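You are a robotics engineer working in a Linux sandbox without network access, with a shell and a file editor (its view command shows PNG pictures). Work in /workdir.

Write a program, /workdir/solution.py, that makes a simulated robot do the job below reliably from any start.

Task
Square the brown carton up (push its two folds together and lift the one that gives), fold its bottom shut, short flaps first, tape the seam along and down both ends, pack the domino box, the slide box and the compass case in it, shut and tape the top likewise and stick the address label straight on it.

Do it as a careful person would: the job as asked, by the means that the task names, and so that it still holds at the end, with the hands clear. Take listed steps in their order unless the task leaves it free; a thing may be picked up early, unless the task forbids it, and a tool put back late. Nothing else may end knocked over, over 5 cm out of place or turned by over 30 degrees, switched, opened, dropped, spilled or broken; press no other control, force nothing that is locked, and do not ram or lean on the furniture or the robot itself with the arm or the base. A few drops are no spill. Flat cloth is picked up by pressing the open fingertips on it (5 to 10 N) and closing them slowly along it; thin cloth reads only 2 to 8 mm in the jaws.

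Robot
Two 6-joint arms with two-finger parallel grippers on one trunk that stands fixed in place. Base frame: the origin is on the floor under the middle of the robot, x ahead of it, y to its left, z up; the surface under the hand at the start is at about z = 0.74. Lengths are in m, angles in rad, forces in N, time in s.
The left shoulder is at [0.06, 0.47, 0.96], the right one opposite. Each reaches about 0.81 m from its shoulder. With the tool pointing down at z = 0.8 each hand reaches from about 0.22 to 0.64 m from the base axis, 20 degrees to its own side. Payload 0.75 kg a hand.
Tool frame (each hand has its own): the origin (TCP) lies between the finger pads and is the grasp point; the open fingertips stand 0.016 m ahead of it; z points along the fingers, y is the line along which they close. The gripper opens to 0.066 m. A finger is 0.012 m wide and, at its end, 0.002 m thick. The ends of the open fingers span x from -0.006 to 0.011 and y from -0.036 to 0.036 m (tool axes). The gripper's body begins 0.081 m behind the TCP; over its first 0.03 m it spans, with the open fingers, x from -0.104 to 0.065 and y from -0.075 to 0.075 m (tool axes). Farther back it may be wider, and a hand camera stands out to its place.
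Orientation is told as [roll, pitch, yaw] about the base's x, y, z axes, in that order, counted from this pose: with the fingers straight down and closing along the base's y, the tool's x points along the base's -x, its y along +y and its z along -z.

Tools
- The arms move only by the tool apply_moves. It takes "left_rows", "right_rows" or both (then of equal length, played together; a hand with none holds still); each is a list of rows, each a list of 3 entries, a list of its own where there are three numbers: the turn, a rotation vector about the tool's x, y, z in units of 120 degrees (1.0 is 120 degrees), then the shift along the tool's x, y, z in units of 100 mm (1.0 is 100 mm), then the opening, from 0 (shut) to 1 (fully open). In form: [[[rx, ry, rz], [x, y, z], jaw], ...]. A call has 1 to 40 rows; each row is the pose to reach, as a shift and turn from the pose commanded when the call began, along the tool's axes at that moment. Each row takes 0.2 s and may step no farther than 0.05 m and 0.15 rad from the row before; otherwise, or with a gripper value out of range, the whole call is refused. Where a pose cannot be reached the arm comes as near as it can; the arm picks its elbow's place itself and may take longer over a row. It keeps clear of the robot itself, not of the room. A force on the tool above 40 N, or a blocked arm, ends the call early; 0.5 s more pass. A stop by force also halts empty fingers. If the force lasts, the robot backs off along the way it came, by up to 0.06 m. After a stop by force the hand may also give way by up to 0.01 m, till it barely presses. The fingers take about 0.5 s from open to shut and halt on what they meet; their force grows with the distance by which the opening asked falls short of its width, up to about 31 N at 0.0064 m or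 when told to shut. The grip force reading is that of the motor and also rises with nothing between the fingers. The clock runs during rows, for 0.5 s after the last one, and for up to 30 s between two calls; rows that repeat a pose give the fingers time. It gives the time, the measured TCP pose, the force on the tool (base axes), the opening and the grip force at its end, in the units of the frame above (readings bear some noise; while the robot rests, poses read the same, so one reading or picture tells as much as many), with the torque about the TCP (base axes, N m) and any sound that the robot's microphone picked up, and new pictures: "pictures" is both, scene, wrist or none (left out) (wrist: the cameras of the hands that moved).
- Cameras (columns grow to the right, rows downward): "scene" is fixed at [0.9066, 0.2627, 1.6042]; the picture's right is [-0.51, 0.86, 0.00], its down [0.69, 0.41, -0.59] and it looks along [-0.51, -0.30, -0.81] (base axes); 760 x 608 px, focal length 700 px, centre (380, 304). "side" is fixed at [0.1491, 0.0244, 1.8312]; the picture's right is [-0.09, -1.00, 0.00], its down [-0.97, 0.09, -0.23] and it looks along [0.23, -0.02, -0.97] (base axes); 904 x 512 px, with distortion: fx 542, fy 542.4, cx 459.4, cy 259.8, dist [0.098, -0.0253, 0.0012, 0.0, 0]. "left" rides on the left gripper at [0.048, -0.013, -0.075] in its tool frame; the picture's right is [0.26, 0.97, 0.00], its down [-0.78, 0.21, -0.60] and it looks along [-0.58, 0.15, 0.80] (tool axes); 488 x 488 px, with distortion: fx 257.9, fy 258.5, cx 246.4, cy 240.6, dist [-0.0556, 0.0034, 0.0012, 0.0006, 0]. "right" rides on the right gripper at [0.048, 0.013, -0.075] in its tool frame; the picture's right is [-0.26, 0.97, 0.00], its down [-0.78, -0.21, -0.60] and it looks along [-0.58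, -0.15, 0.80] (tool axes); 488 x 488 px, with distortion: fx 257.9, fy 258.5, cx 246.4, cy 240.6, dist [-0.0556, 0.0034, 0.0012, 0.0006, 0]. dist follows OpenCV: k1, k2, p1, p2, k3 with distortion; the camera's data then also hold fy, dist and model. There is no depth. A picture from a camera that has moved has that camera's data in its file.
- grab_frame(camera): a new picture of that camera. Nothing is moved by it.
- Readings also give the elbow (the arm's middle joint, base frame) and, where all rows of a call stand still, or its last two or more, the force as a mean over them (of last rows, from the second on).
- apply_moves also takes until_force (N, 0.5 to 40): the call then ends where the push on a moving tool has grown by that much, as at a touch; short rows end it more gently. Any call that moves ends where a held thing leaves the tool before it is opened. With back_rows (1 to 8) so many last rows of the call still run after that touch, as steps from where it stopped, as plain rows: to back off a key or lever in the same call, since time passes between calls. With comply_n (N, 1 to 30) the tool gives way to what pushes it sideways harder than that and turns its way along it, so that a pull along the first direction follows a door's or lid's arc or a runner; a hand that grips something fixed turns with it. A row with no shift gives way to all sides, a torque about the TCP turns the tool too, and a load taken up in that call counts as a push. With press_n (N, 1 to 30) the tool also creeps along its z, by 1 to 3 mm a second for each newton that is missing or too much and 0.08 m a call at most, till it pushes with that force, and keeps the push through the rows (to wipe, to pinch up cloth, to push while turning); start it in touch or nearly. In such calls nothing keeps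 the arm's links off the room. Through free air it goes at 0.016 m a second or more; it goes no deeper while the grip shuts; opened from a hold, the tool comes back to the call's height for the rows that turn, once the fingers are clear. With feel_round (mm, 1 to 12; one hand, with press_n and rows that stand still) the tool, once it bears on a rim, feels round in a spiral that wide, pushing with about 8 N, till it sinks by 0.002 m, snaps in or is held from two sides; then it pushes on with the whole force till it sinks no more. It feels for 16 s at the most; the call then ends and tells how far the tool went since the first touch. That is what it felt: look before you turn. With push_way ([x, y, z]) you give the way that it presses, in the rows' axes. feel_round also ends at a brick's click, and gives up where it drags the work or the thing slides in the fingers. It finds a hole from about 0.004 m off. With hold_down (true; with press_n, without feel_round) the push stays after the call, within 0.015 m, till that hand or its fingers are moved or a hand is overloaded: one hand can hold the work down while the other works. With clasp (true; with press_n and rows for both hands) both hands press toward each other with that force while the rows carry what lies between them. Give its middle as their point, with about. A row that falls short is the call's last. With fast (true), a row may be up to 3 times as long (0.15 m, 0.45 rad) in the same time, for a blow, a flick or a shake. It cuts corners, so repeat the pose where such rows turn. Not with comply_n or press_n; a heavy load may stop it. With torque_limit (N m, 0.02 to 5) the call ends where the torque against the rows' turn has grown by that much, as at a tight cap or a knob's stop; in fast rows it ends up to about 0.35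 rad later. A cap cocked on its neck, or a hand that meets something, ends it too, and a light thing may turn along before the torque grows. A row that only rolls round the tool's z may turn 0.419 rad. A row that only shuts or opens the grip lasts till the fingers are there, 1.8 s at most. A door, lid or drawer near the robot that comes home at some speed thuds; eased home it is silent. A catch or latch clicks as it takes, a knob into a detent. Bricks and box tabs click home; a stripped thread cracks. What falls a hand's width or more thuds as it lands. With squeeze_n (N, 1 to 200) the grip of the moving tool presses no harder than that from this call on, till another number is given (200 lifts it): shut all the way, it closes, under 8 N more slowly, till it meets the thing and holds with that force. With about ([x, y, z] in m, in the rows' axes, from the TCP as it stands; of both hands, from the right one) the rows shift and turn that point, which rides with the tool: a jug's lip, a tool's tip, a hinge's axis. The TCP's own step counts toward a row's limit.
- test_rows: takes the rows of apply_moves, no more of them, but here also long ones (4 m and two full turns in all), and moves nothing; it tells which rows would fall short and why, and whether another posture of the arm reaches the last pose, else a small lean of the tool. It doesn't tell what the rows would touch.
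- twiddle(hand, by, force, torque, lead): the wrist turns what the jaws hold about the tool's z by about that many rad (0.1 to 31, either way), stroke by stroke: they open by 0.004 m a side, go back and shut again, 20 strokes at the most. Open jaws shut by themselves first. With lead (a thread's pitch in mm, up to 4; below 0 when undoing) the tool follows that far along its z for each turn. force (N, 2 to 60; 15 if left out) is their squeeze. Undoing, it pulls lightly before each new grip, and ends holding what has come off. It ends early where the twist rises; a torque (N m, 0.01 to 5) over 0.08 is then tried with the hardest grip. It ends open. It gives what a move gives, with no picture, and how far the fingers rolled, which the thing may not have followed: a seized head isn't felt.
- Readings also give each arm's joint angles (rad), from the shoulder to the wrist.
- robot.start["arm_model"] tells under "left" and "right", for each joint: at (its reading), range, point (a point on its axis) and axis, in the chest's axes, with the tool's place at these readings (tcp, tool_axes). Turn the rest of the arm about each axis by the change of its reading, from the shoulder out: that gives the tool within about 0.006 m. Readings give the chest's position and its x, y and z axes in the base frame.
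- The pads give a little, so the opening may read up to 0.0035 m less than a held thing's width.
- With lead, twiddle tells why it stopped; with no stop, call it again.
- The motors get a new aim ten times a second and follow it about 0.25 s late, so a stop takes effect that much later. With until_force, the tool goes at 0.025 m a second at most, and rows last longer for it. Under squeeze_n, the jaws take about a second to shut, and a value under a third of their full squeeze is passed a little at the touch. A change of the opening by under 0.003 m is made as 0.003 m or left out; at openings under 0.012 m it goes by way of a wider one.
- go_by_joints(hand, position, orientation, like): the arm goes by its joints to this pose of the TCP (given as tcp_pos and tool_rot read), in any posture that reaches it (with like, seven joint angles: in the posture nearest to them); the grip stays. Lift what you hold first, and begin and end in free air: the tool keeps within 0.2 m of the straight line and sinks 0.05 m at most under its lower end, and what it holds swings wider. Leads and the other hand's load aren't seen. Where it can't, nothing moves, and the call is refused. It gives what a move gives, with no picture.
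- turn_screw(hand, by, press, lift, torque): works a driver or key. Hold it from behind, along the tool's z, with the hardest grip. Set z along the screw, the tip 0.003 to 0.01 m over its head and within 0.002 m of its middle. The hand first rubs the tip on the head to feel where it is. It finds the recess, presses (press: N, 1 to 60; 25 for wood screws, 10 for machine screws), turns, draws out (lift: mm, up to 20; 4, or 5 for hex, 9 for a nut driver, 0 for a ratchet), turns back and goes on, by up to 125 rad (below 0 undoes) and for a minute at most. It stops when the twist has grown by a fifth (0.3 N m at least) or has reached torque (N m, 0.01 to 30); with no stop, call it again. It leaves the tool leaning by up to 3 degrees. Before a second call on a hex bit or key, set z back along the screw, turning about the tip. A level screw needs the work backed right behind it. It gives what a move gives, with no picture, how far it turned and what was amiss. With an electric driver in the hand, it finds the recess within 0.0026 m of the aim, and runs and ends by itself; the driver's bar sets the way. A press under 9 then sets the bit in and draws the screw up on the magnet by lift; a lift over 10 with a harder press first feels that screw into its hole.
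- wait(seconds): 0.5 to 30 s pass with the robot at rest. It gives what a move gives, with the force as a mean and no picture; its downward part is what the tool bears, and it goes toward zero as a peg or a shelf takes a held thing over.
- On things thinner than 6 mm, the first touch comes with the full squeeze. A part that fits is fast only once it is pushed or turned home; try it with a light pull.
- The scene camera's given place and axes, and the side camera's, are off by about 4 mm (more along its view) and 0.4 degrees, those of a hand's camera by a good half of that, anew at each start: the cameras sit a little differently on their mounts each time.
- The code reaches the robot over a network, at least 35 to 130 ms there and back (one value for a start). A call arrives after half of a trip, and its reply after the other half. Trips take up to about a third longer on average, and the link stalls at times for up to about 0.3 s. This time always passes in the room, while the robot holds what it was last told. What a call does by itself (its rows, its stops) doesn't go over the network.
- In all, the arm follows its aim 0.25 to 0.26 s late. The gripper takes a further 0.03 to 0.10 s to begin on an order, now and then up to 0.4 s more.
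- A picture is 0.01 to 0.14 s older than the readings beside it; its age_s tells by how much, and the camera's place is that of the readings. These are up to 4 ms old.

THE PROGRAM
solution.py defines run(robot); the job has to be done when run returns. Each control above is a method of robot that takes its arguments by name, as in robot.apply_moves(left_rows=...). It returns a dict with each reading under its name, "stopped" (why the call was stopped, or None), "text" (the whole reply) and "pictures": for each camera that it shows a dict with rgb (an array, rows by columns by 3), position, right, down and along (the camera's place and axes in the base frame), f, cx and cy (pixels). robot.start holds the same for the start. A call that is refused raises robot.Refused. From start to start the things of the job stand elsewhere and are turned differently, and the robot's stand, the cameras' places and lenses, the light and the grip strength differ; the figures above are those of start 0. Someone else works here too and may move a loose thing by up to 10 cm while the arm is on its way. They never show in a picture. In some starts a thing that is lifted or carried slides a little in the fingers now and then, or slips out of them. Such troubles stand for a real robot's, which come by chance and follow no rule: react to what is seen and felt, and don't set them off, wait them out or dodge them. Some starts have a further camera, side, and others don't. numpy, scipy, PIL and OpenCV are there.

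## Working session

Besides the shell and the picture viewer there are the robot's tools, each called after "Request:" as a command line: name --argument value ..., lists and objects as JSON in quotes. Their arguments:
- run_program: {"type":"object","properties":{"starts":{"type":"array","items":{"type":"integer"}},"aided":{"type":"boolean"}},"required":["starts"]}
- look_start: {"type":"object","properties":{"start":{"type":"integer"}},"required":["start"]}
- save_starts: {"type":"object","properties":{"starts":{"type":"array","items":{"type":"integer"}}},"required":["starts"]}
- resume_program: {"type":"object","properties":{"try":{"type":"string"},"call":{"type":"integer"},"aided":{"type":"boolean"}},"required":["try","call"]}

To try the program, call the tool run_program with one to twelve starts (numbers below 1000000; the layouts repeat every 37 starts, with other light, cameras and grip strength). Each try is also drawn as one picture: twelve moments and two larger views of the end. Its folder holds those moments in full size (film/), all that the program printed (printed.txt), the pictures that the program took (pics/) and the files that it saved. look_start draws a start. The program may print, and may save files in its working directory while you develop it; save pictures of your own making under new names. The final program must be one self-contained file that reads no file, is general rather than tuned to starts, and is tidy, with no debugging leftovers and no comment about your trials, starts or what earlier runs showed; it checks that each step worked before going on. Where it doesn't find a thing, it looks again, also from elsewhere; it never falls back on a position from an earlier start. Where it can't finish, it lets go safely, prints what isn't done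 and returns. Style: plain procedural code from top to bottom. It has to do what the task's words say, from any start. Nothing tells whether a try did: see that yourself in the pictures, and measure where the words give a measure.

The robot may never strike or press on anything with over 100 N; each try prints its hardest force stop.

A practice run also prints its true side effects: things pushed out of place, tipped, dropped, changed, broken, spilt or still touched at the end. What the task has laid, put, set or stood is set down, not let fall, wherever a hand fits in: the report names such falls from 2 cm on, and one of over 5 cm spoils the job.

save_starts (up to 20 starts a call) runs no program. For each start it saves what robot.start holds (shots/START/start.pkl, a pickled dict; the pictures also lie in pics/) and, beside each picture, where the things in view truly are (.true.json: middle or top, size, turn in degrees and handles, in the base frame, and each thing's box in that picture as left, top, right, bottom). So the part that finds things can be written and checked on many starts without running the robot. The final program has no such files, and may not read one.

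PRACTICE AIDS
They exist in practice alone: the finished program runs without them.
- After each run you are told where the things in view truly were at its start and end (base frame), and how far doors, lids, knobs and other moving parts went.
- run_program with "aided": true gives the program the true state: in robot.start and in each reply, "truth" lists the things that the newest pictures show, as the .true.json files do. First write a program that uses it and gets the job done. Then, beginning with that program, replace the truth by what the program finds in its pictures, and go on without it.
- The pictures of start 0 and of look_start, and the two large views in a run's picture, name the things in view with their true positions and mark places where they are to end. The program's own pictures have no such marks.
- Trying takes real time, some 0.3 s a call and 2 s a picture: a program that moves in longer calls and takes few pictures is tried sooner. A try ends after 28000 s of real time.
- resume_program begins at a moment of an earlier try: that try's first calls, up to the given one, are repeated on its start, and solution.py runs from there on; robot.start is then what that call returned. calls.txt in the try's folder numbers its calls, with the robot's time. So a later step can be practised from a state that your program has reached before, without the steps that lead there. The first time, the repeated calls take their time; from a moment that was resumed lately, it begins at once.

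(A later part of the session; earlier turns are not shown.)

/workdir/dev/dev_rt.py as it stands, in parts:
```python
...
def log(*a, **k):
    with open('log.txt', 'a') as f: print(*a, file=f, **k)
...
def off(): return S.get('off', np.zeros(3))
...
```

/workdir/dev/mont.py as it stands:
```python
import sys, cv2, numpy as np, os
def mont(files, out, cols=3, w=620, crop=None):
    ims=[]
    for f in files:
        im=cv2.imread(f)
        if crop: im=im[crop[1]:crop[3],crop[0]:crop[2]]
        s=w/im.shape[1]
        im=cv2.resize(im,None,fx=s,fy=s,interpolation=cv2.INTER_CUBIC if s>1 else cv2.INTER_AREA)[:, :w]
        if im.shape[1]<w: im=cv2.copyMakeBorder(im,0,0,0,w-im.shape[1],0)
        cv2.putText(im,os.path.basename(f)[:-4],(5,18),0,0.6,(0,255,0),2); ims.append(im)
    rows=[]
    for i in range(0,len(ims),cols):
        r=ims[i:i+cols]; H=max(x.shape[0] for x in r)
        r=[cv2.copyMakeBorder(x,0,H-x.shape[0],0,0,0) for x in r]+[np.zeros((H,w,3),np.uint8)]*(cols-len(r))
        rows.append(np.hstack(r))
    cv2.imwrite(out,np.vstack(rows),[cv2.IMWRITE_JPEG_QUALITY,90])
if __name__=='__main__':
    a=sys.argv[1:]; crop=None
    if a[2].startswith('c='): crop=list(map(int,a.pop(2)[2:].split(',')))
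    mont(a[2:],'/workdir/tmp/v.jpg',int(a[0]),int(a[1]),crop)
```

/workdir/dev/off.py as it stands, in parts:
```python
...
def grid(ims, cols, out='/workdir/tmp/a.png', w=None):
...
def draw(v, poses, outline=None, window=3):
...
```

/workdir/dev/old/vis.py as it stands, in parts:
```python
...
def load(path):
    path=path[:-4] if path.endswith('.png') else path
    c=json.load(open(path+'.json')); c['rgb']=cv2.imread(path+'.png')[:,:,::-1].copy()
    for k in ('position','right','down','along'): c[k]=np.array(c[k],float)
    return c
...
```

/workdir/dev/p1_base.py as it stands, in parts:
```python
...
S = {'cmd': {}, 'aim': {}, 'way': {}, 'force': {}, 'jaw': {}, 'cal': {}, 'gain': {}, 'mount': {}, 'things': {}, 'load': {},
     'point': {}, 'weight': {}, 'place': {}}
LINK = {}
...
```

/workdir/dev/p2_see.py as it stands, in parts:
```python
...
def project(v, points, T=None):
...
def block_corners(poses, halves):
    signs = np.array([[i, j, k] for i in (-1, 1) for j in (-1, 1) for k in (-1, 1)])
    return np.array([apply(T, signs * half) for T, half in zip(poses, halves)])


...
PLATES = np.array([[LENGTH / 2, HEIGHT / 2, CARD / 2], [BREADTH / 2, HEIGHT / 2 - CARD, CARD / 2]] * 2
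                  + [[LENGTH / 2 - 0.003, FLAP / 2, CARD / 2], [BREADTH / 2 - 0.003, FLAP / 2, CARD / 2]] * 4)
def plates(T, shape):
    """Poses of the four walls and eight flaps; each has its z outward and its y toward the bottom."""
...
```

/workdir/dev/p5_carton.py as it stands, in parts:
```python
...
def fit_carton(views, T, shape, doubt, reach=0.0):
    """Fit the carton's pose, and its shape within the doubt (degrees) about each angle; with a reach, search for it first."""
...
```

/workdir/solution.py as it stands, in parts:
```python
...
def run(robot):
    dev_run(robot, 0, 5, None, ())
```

```bash
cd /workdir/dev; cat > lg.sh <<'E'
#!/bin/bash
# lg.sh FROM-PATTERN [width] [run glob] [grep -v pattern]: logs of the newest run, from a pattern on
n=$(ls /workdir/runs | tail -1 | cut -c1-3)
for d in /workdir/runs/${3:-$n}*; do echo "#### $(basename $d)"; sed -n "/${1:-.}/,\$p" $d/log.txt | grep -v "^== MARK\|^  File\|^    [~^ ]*$\|^$\|${4:-XXX}" | sed 's/^ *//; s/  */ /g; s/, /,/g; s/bottom /b/; s/top /t/; s/corner /c/; s/tilt /T/; s/yaw /y/; s/0\.\([0-9]\)/.\1/g' | cut -c1-${2:-130}; done
E
./lg.sh "STEP 1" 130 "" "enter\|THING"
```

```text
#### 065_start0
STEP 1 finding the other things done t=104 real 6 
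site [ .458 -.04 ] -9.0
STEP 2 making room done t=147 real 36 
FIT [ .446 -.038 .745] y-105 2,0,0,0,0,0,0,0,0 .87 107/118 110/121 26/26 53/56 err [ 0 0 -1] dev [1 0 1]
FIT [ .457 -.038 .746] y-89 2,0,0,0,0,0,0,0,0 .82 109/123 104/123 28/33 56/62 err [ 0 -1 -1] dev [1 1 0]
FIT [ .457 -.037 .746] y-89 2,0,0,0,0,0,0,0,0 .82 135/155 124/141 22/27 19/24 err [ 0 0 -1] dev [1 0 0]
C [.454,.035,.742] y-89.0 T0 c2 ? b0,?,0,0 t0,?,0,0
C [.455,.035,.742] y-89.0 T0 c2 ? b0,?,0,0 t0,?,0,0
C [.455,.034,.742] y-89.0 T0 c6 ? b0,?,0,0 t0,?,0,0
C [.455,.034,.742] y-89.0 T0 c15 ? b0,0,0,0 t0,?,0,0
C [.455,.029,.742] y-9.0 T0 c29 ? b0,0,0,0 t0,?,0,0
C [.456,.017,.742] y-9.0 T0 c42 ? b0,0,0,0 t0,?,0,0
C [.456,.004,.742] y-89.0 T0 c59 ? b0,0,0,0 t0,-0,0,0
C [.461,-.004,.742] y-9.0 T0 c84 ? b0,0,0,0 t0,-0,0,0
C [.458,-.003,.742] y-89.0 T0 c106 106 b0,0,0,0 t0,-0,0,0
C [.454,-.029,.742] y-88.0 T0 c135 135 b?,0,0,0 t0,-0,0,0
C [.447,-.048,.742] y-87.0 T1 c124 124 b?,0,0,0 t1,-0,0,0
C [.45,-.078,.745] y-88.0 T2 c116 116 b0,0,0,? t1,-0,0,0
FIT [ .457 -.027 .816] y-84 75,0,0,-1,-0,0,0,-0,0 .02 2/155 0/166 6/121 3/97 err [ 79 103 -61] dev [20 64 68]
FIT [ .383 -.132 .816] y-78 82,-0,-0,-0,0,0,0,-0,1 .16 41/143 22/170 12/92 0/36 err [ 6 -2 -61] dev [19 46 67]
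FIT [ .374 -.181 .746] y-84 -21,1,0,-0,-0,-0,-0,-0,-0 .09 10/142 18/189 17/72 1/73 err [ -4 -51 -131] dev [ 25 114 103]
FIT [ .379 -.119 .781] y-81 35,-0,-0,-0,0,0,0,-0,0 .08 18/128 15/152 5/102 0/61 err [ 2 11 -96] dev [ 27 101 69]
FIT [ .384 -.135 .805] y-79 79,0,-0,-1,-0,0,0,-1,1 .18 42/143 26/169 14/97 4/36 err [ 6 -5 -72] dev [19 51 67]
FIT [ .381 -.128 .817] y-78 106,0,0,-1,-0,0,-1,-0,1 .23 54/105 21/132 17/105 3/56 err [ 4 2 -60] dev [12 16 67]
FIT [ .456 -.022 .816] y-84 85,0,0,0,0,0,0,-0,0 .03 3/115 5/155 5/134 2/152 err [ 99 193 -96] dev [ 19 62 105]
FIT [ .372 -.151 .816] y-102 77,-0,1,-1,0,-0,-0,0,0 .05 11/148 8/160 3/118 5/62 err [ 14 64 -96] dev [ 26 91 105]
FIT [ .361 -.187 .746] y-116 25,0,0,-0,-0,0,0,0,-0 .06 7/139 9/149 11/150 5/83 err [ 3 28 -166] dev [ 56 156 107]
FIT [ .363 -.189 .781] y-114 30,-0,-0,-0,0,0,-0,-0,0 .09 9/137 25/144 12/149 0/74 err [ 6 26 -131] dev [ 50 151 106]
FIT [ .357 -.158 .805] y-93 50,0,0,0,0,0,-0,0,-0 .05 13/150 10/160 3/136 2/87 err [ -1 57 -107] dev [ 16 110 106]
FIT [ .362 -.104 .817] y-98 87,0,0,-0,0,0,0,-0,0 .06 10/115 10/149 1/119 5/58 err [ 5 111 -94] dev [ 19 81 105]
FAIL Traceback (most recent call last):
t0 = time.time(); STEPS[k][1](); h = heard()
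find_carton((12,) + (2,) * 8,[opened(F,slide / 2,a) for a in (2,30,55,100)])
raise Failed('the carton is not as it should be')
<run_path>.Failed: the carton is not as it should be
C [.373,-.257,.848] y-89.0 T60 c62 62 b1,0,0,0 t1,-0,0,0
#### 065_start1
STEP 1 finding the other things done t=94 real 6 
site [.458 .04 ] -9.0
STEP 2 making room done t=154 real 56 
FIT [.496 .144 .746] y-90 2,0,0,0,0,0,0,0,0 .81 103/116 102/119 22/23 41/53 err [0 0 0] dev [1 0 1]
FIT [.461 .043 .746] y-89 2,0,0,0,0,0,0,0,0 .85 100/112 108/117 30/31 46/53 err [0 0 0] dev [1 1 1]
FIT [.461 .043 .746] y-89 2,0,0,0,0,0,0,0,0 .81 147/157 100/119 19/31 19/23 err [1 0 0] dev [1 0 1]
C [.463,.118,.742] y-89.0 T0 c2 ? b0,?,0,0 t0,?,0,0
C [.463,.118,.742] y-88.0 T0 c2 ? b0,?,0,0 t0,?,0,0
C [.462,.117,.742] y-89.0 T0 c5 ? b0,?,0,0 t0,?,0,0
C [.463,.117,.742] y-89.0 T0 c14 ? b0,-0,0,0 t0,?,0,0
C [.464,.097,.742] y-89.0 T0 c28 ? b0,-0,0,0 t0,?,0,0
C [.462,.061,.742] y-89.0 T0 c44 ? b0,-0,0,0 t0,?,0,0
C [.468,.026,.742] y-89.0 T0 c59 59 b0,-0,0,0 t0,?,0,0
C [.47,-.001,.742] y-88.0 T0 c84 84 b0,-0,0,0 t0,?,0,0
C [.469,-.001,.742] y-88.0 T0 c106 106 b0,-0,0,0 t0,?,0,0
C [.464,-.026,.742] y-88.0 T0 c135 135 b0,-0,0,0 t0,-0,0,-0
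C [.463,-.03,.742] y-88.0 T0 c119 119 b0,-0,0,0 t0,-0,0,-0
C [.463,-.03,.742] y-88.0 T0 c101 101 b0,-0,0,0 t0,?,0,-0
FIT [ .461 -.044 .816] y-88 79,-0,-1,-1,-0,0,0,-0,0 .82 95/110 79/102 110/121 76/87 err [ 1 0 -1] dev [1 1 0]
STEP 3 squaring the carton done t=219 real 81 
FIT [ .46 -.042 .816] y-88 79,1,-2,-1,1,-0,2,-2,-0 .78 99/120 68/81 27/29 33/42 err [ 0 1 -1] dev [1 2 1]
C [.28,.001,.864] y-9.0 T90 c79 79 b0,-0,0,0 t0,-0,0,?
FIT [ .348 -.012 .863] y-89 78,-2,0,1,2,1,0,-1,-1 .53 50/106 46/92 54/94 98/153 err [2 0 2] dev [3 1 3]
FIT [ .348 -.012 .863] y-89 78,-2,0,1,2,2,0,-1,-1 .51 50/103 41/92 51/94 96/161 err [1 0 2] dev [4 1 3]
FIT [.335 .019 .816] y-56 77,1,-1,-2,1,-0,3,-2,-1 .09 7/101 4/109 8/93 21/123 err [-12 24 -68] dev [135 74 136]
STEP 4 standing it up done t=252 real 33 
FIT [ .349 -.012 .863] y-89 79,1,1,2,2,1,0,-2,-1 .47 43/74 69/153 15/41 21/27 err [3 0 2] dev [3 1 3]
FIT [ .349 -.012 .863] y-89 79,1,1,2,2,1,0,-2,-1 .47 43/74 69/153 15/41 21/27 err [3 0 2] dev [3 1 3]
C [.288,-.016,.86] y-9.0 T89 c81 81 b1,-0,0,0 t-2,?,?,0
C [.288,-.016,.86] y-9.0 T88 c90 90 b1,18,0,0 t-2,-0,?,0
C [.29,-.015,.86] y-89.0 T88 c89 89 b1,67,0,0 t-5,-0,?,1
C [.288,-.015,.86] y-9.0 T88 c90 90 b1,112,0,0 t-3,0,2,?
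C [.287,-.016,.86] y-9.0 T88 c90 90 b1,68,0,0 t-2,0,?,0
FIT [ .361 -.014 .862] y-90 90,3,71,1,1,0,0,-2,0 .53 86/157 72/120 23/40 16/36 err [1 0 0] dev [2 1 2]
FIT [ .361 -.014 .862] y-90 90,3,71,1,1,0,0,-2,0 .53 86/157 72/120 23/40 16/36 err [1 0 0] dev [2 1 2]
C [.289,-.016,.86] y-91.0 T88 c87 87 b-0,77,-1,85 t-4,1,?,0
C [.288,-.017,.864] y-9.0 T90 c87 87 b50,89,-2,104 t?,1,0,0
FIT [ .362 -.019 .863] y-90 88,51,90,-2,87,0,0,-2,-0 .64 96/150 74/114 62/83 10/13 err [ 1 0 -1] dev [2 1 1]
C [.277,-.015,.863] y-86.0 T89 c87 87 b52,89,13,89 t12,1,0,?
C [.265,-.016,.862] y-81.0 T89 c87 87 b52,89,18,89 t14,1,-2,?
FIT [ .339 -.007 .863] y-81 89,25,88,91,90,0,1,-1,-1 .53 71/110 65/93 7/51 56/99 err [-1 -1 -5] dev [13 1 27]
FIT [ .339 -.007 .863] y-81 89,25,88,91,90,3,1,-1,-1 .50 75/139 64/93 7/53 58/100 err [ 0 -1 -5] dev [13 1 27]
C [.264,-.018,.863] y-81.0 T90 c88 88 b87,89,38,90 t9,1,-3,?
FIT [.333 .016 .863] y-82 91,49,90,68,90,0,3,-1,-0 .11 20/143 8/69 15/119 15/162 err [-88 -18 -5] dev [18 4 18]
FIT [.419 .033 .864] y-77 89,53,88,58,88,-0,2,-4,-0 .64 106/172 43/62 77/134 109/136 err [-2 -1 -3] dev [15 3 13]
STEP 5 folding its bdone t=403 real 196 
#### 065_start9
STEP 1 finding the other things done t=91 real 7 
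site [.455 .03 ] -82.0
STEP 2 making room done t=91 real 0 
FIT [ .446 -.007 .746] y-90 2,0,0,0,0,0,0,0,0 .78 93/107 100/124 44/53 59/77 err [ 0 -1 0] dev [1 1 1]
FIT [.456 .028 .745] y-82 2,0,0,0,0,0,0,0,0 .78 90/108 109/131 52/59 58/80 err [ 0 -1 -1] dev [1 1 1]
FIT [.456 .028 .745] y-82 2,0,0,0,0,0,0,0,0 .78 135/154 111/134 12/26 19/23 err [ 0 -1 -1] dev [1 1 1]
C [.45,.105,.742] y-83.0 T0 c2 ? b0,?,0,0 t0,?,0,0
C [.451,.104,.742] y-82.0 T0 c2 ? b0,?,0,0 t0,?,0,0
C [.451,.104,.742] y-82.0 T0 c5 ? b0,?,0,0 t0,?,0,0
C [.45,.104,.742] y-83.0 T0 c14 ? b0,0,0,0 t0,?,0,0
C [.452,.086,.742] y-82.0 T0 c27 ? b0,0,0,0 t0,?,0,0
C [.457,.058,.742] y-83.0 T0 c44 ? b0,0,0,0 t0,?,0,0
C [.464,.027,.743] y-83.0 T0 c58 ? b0,0,0,0 t0,-0,0,0
C [.469,.002,.743] y-83.0 T1 c83 ? b0,0,0,0 t0,-0,0,0
C [.466,.003,.742] y-82.0 T0 c106 106 b0,0,0,0 t0,-0,0,0
C [.467,-.023,.742] y-83.0 T0 c135 135 b?,0,0,0 t1,-0,0,0
C [.462,-.042,.742] y-81.0 T1 c124 124 b?,0,0,0 t1,-0,0,0
C [.469,-.071,.744] y-81.0 T1 c115 115 b0,0,0,? t1,-0,0,0
FIT [ .473 -.035 .816] y-85 82,-0,-0,-0,0,0,0,-0,-0 .03 3/158 5/133 4/144 6/115 err [ 58 117 -50] dev [28 63 56]
FIT [ .443 -.17 .816] y-62 73,-0,-0,0,0,0,0,-0,0 .14 27/143 34/146 3/100 0/37 err [ 29 -18 -50] dev [26 60 56]
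FIT [ .452 -.164 .746] y-40 -2,1,-0,-0,0,0,-0,-1,0 .10 14/220 17/232 28/132 8/79 err [ 38 -12 -120] dev [ 94 114 70]
FIT [ .438 -.153 .781] y-86 43,-0,0,-0,0,0,0,-0,-0 .07 13/147 14/177 13/127 2/100 err [ 23 -1 -85] dev [ 30 108 57]
FIT [ .409 -.119 .805] y-70 57,-0,-0,1,-0,0,0,0,-0 .15 26/148 18/168 27/109 0/38 err [ -6 33 -62] dev [25 69 57]
FIT [ .39 -.079 .817] y-70 98,-0,0,-0,0,0,-0,0,0 .12 22/108 22/125 6/98 3/85 err [-24 73 -49] dev [ 8 21 55]
FIT [ .483 -.015 .816] y-84 94,0,0,-0,0,0,-0,-0,-0 .03 1/122 5/141 3/163 8/129 err [ 74 223 -84] dev [16 69 91]
FIT [ .4 -.168 .816] y-81 75,-0,0,-0,0,0,0,0,0 .07 6/151 24/168 6/126 0/55 err [-10 70 -84] dev [16 66 92]
FIT [ .453 -.15 .746] y-106 19,-0,0,-0,0,0,0,-0,-0 .05 5/162 4/163 10/146 12/107 err [ 44 88 -154] dev [ 55 151 93]
FIT [ .397 -.147 .781] y-92 31,-0,0,0,0,0,0,-0,0 .07 5/147 8/168 23/137 4/100 err [ -12 91 -119] dev [ 32 128 93]
FIT [ .391 -.122 .805] y-84 73,0,-0,0,0,0,0,0,0 .05 10/154 3/172 6/128 6/57 err [-19 116 -95] dev [17 73 92]
FIT [.553 .126 .817] y-129 100,0,0,0,0,-0,0,-0,0 .03 1/142 4/85 3/75 4/130 err [144 364 -82] dev [106 104 91]
FAIL Traceback (most recent call last):
t0 = time.time(); STEPS[k][1](); h = heard()
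find_carton((12,) + (2,) * 8,[opened(F,slide / 2,a) for a in (2,30,55,100)])
raise Failed('the carton is not as it should be')
<run_path>.Failed: the carton is not as it should be
C [.423,-.27,.83] y-7.0 T54 c60 60 b0,0,0,0 t1,-0,0,0
```

```bash
cd /workdir/dev; sed -i 's#s/0\\.\\(\[0-9\]\\)/.\\1/g#s/\\b0\\.\\([0-9]\\)/.\\1/g#' lg.sh; tail -1 lg.sh | cut -c180-; P=../runs/065_start9/pics; ls $P | grep png | tail -22 | tr '\n' ' '; L=($(ls $P/*.png | tail -16)); python3 mont.py 4 400 ${L[@]:0:8}
```

```text
/ /g; s/, /,/g; s/bottom /b/; s/top /t/; s/corner /c/; s/tilt /T/; s/yaw /y/; s/\b0\.\([0-9]\)/.\1/g' | cut -c1-${2:-130}; done
111_side.png 113_side.png 116_side.png 118_side.png 120_side.png 122_side.png 127_side.png 129_side.png 132_side.png 134_side.png 138_side.png 139_scene.png 140_left.png 141_right.png 144_side.png 145_scene.png 146_left.png 147_right.png 148_side.png 149_scene.png 150_left.png 151_right.png 
```

View /workdir/tmp/v.jpg

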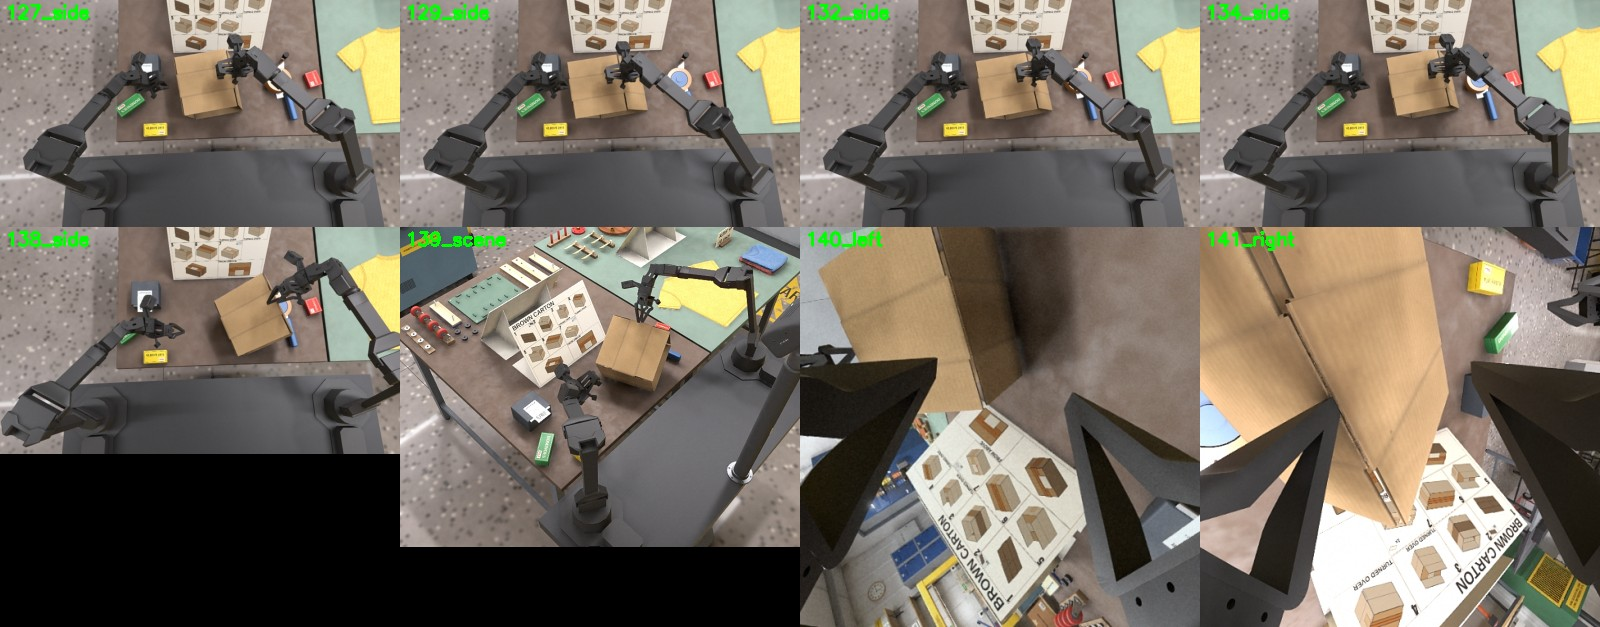

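```bash
cd /workdir/dev; cat off.py; ls ../runs/065_start1/keep* | xargs -n1 basename | tr '\n' ' '; grep -n "THING\|HELD" ../runs/065_start[01]/log.txt | cut -d: -f3- | sed 's/  */ /g' | cut -c1-120 | head -30
```

```text
"""offline loader of the solution parts"""
import glob, os, pickle, json, sys
os.chdir('/workdir/dev')
for _f in sorted(glob.glob('/workdir/dev/p[0-9]*.py')) + ['/workdir/dev/dev_rt.py']:
    exec(compile(open(_f).read(), _f, 'exec'))
def log(*a, **k):
    if VERBOSE: print(*a, **k)
VERBOSE = True
def keep(*a): pass
def mark(*a): pass
def things(s):
    T = {}
    for c in ['scene', 'side', 'left', 'right']:
        f = f'/workdir/shots/{s}/pics/000_{c}.true.json'
        if os.path.exists(f):
            for t in json.load(open(f))['things']: T[t['name']] = t
    return T
def start_views(s):
    st = pickle.load(open(f'/workdir/shots/{s}/start.pkl', 'rb')); LINK['last'] = st
    S['cal'] = {n: np.zeros(18 if n in HANDS else 6) for n in st['pictures']}
    S['gain'] = {}
    return {n: view(n, p) for n, p in st['pictures'].items()}
def starts(): return sorted(int(x) for x in os.listdir('/workdir/shots'))
def grid(ims, cols, out='/workdir/tmp/a.png', w=None):
    if w: ims = [cv2.resize(i, (w, int(i.shape[0] * w / i.shape[1])), interpolation=cv2.INTER_AREA if w < i.shape[1] else cv2.INTER_CUBIC) for i in ims]
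    ims = [np.clip(i,0,255) for i in ims]
    ims = [i if i.ndim == 3 else np.dstack([i] * 3) for i in ims]
    W = max(i.shape[1] for i in ims); rows = []
    for k in range(0, len(ims), cols):
        r = ims[k:k + cols]; H = max(i.shape[0] for i in r)
        r = [cv2.copyMakeBorder(i.astype(np.uint8), 0, H - i.shape[0], 0, W - i.shape[1], 0) for i in r] + [np.zeros((H, W, 3), np.uint8)] * (cols - len(r))
        rows.append(np.hstack(r))
    cv2.imwrite(out, np.vstack(rows)[:, :, ::-1])
def draw(v, poses, outline=None, window=3):
    im = np.clip(v['rgb'],0,255).astype(np.uint8)
    body, local, outward, along, colour = (outline or carton_outline)(poses, v, window)
    P = np.einsum('nij,nj->ni', poses[body, :3, :3], local) + poses[body, :3, 3]
    O, A = (np.einsum('nij,nj->ni', poses[body, :3, :3], a) for a in (outward, along))
    if len(P):
        px, n, found, shown = find_edges(v, P, O, A, colour, window); uv = project(v, P)
        good = found & (np.linalg.norm(px - uv, axis=1) < 1.5)
        for p, g in zip(uv, good): cv2.circle(im, tuple(np.round(p * 8).astype(int).tolist()), 10, (0, 255, 0) if g else (255, 0, 255), -1, cv2.LINE_AA, 3)
    return im
keep_060_things.pkl keep_111_fit.pkl keep_120_fit.pkl keep_126_fit.pkl keep_167_fit.pkl keep_173_fit.pkl keep_188_fit.pkl keep_211_fit.pkl keep_236_fit.pkl keep_247_fit.pkl keep_260_fit.pkl keep_272_fit.pkl  THING domino box [0.449 0.291] 70 err [ 0.9 -0.8] -0.7 spread [0.4 0.4] 37/67 58/105 44/76 0/0
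 THING slide box [0.315 0.185] 73 err [ 1.4 -0. ] 0.1 spread [0.3 0.3] 58/63 86/86 0/0 0/0
 THING compass case [ 0.45 -0.515] 21 err [0.8 2.5] 1.3 spread [0.5 0.5] 43/44 47/62 0/0 18/54
 THING tape gun [ 0.431 -0.361] 11 err [1.5 0.8] -0.5 spread [0.3 0.3] 86/160 122/171 0/0 74/138
 THING label [0.559 0.268] -120 err [ 0.2 -1. ] -0.5 spread [0.3 0.3] 50/51 80/86 41/48 0/0
 THING slide box [0.315 0.185] 73 err [ 0.9 -0.5] 0.3 spread [0.1 0.1] 7/10 68/68 106/156
 THING slide box [0.315 0.185] 73 err [ 0.9 -0.5] 0.3 spread [0.1 0.1] 106/156
 THING slide box [0.315 0.197] 44 err [ 0.7 -0.4] 0.2 spread [0.1 0.1] 8/8 69/72 129/156
 THING domino box [0.448 0.29 ] 71 err [-0. -2.5] 0.1 spread [0.2 0.4] 7/7 37/85 62/129
 THING domino box [0.448 0.289] 71 err [-0.3 -3.4] 0.1 spread [0.2 0.4] 65/128
 THING domino box [0.434 0.286] 70 err [-0.4 -3.4] 0.1 spread [0.2 0.3] 7/7 39/84 67/130
 THING domino box [0.479 0.441] 72 err [-0.6 -0.5] -0.3 spread [0.4 0.5] 42/60 35/74 55/72 0/0
 THING slide box [0.378 0.388] 83 err [0.3 0.4] 0.2 spread [0.4 0.4] 43/57 29/68 44/71 0/0
 THING compass case [ 0.513 -0.283] 7 err [2.6 0.6] 2.2 spread [0.6 0.6] 19/50 32/41 0/0 35/51
 THING tape gun [ 0.503 -0.15 ] 11 spread [0.4 0.3] 93/171 23/23 0/0 113/127
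 THING label [0.569 0.459] -90 err [-1.3 -0.6] 0.4 spread [0.6 0.5] 45/46 48/56 49/52 0/0
 THING compass case [ 0.515 -0.283] 5 err [4.2 1. ] -0.2 spread [0.2 0.1] 12/24 22/35 60/156
 THING compass case [ 0.515 -0.283] 5 err [4.2 1. ] -0.3 spread [0.2 0.1] 58/156
 THING compass case [ 0.509 -0.327] 160 err [1.8 2. ] 2.1 spread [0.3 0.2] 27/37 30/40 53/151
 THING domino box [0.48 0.442] 72 err [-0. 0.8] -0.0 spread [0.1 0.2] 20/26 34/68 88/198
 THING domino box [0.48 0.442] 72 err [-0. 0.8] -0.0 spread [0.1 0.2] 88/198
 THING domino box [0.438 0.496] 127 err [-0. 1.1] -0.9 spread [0.2 0.2] 31/47 14/63 100/198
 THING tape gun [ 0.503 -0.151] 11 err [2.9 0.5] 0.6 spread [0.1 0.1] 40/63 101/121 219/284
 THING tape gun [ 0.503 -0.151] 11 err [2.9 0.5] 0.6 spread [0.1 0.1] 220/284
 THING tape gun [ 0.508 -0.235] 13 err [3.4 0.3] 0.5 spread [0.1 0.1] 36/97 88/121 215/276
 THING slide box [0.378 0.387] 83 err [ 0.6 -0.3] -0.3 spread [1.1 0.7] 5/5 28/68
 THING tape gun [ 0.507 -0.232] 12 spread [1.2 0.8] 32/81 4/12
 THING label [0.571 0.458] -90 err [ 0.3 -0.9] -0.2 spread [0.8 0.7] 24/24 49/56
 THING compass case [ 0.499 -0.332] 68 err [-7.9 -3.8] 89.5 spread [4. 9.3] 6/13 0/3
 THING domino box [0.438 0.494] 128 err [-0.3 -1.8] -0.4 spread [1.3 1.2] 20/21 18/75
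```

```bash
cd /workdir/dev; cat >> off.py <<'E'
def kept(run, n):
    f = glob.glob('/workdir/runs/%s/keep_%03d_*.pkl' % (run.replace(':', '_start'), n))[0]; K = pickle.load(open(f, 'rb'))
    S.clear(); S.update(K['S']); LINK['truth'] = K['truth'] or {}
    for v in K['views']: v['rgb'] = v['rgb'].astype(np.float32)
    return K
def crop(v, im, pts, pad=15):
    p = project(v, pts); H, W = im.shape[:2]
    c = np.clip(p, 0, [W, H]); lo, hi = c.min(0) - pad, c.max(0) + pad; m = (lo + hi) / 2; r = max(hi - lo) / 2
    x0, y0, x1, y1 = int(max(0, m[0] - r)), int(max(0, m[1] - r)), int(min(W, m[0] + r)), int(min(H, m[1] + r))
    return im[y0:y1, x0:x1]
E
cat > /tmp/a1.py <<'E'
exec(open('/workdir/dev/off.py').read())
ims=[]
for n in (173,272):
    K=kept('065:1',n); V=K['views']
    sh,T,shape=fit_carton(V,S['carton'],S['shape'],(2,)+(6,)*8,0.1)
    P=plates(T,shape)
    ims+=[cv2.resize(crop(v,draw(v,P),block_corners(P,PLATES).reshape(-1,3)),(450,450),interpolation=cv2.INTER_CUBIC) for v in V]
grid(ims,4)
E
python3 /tmp/a1.py
```

```text
  FIT [ 0.46  -0.042  0.816] yaw -88 79,1,-2,-2,1,-0,2,-2,-0 0.77 98/119 68/81 25/29 33/42 err [ 0  1 -1] dev [1 1 1]
  FIT [0.419 0.033 0.864] yaw -77 89,53,88,55,88,-0,2,-3,-0 0.63 101/173 45/63 80/135 107/136 err [-1 -1 -2] dev [15  3 12]
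```

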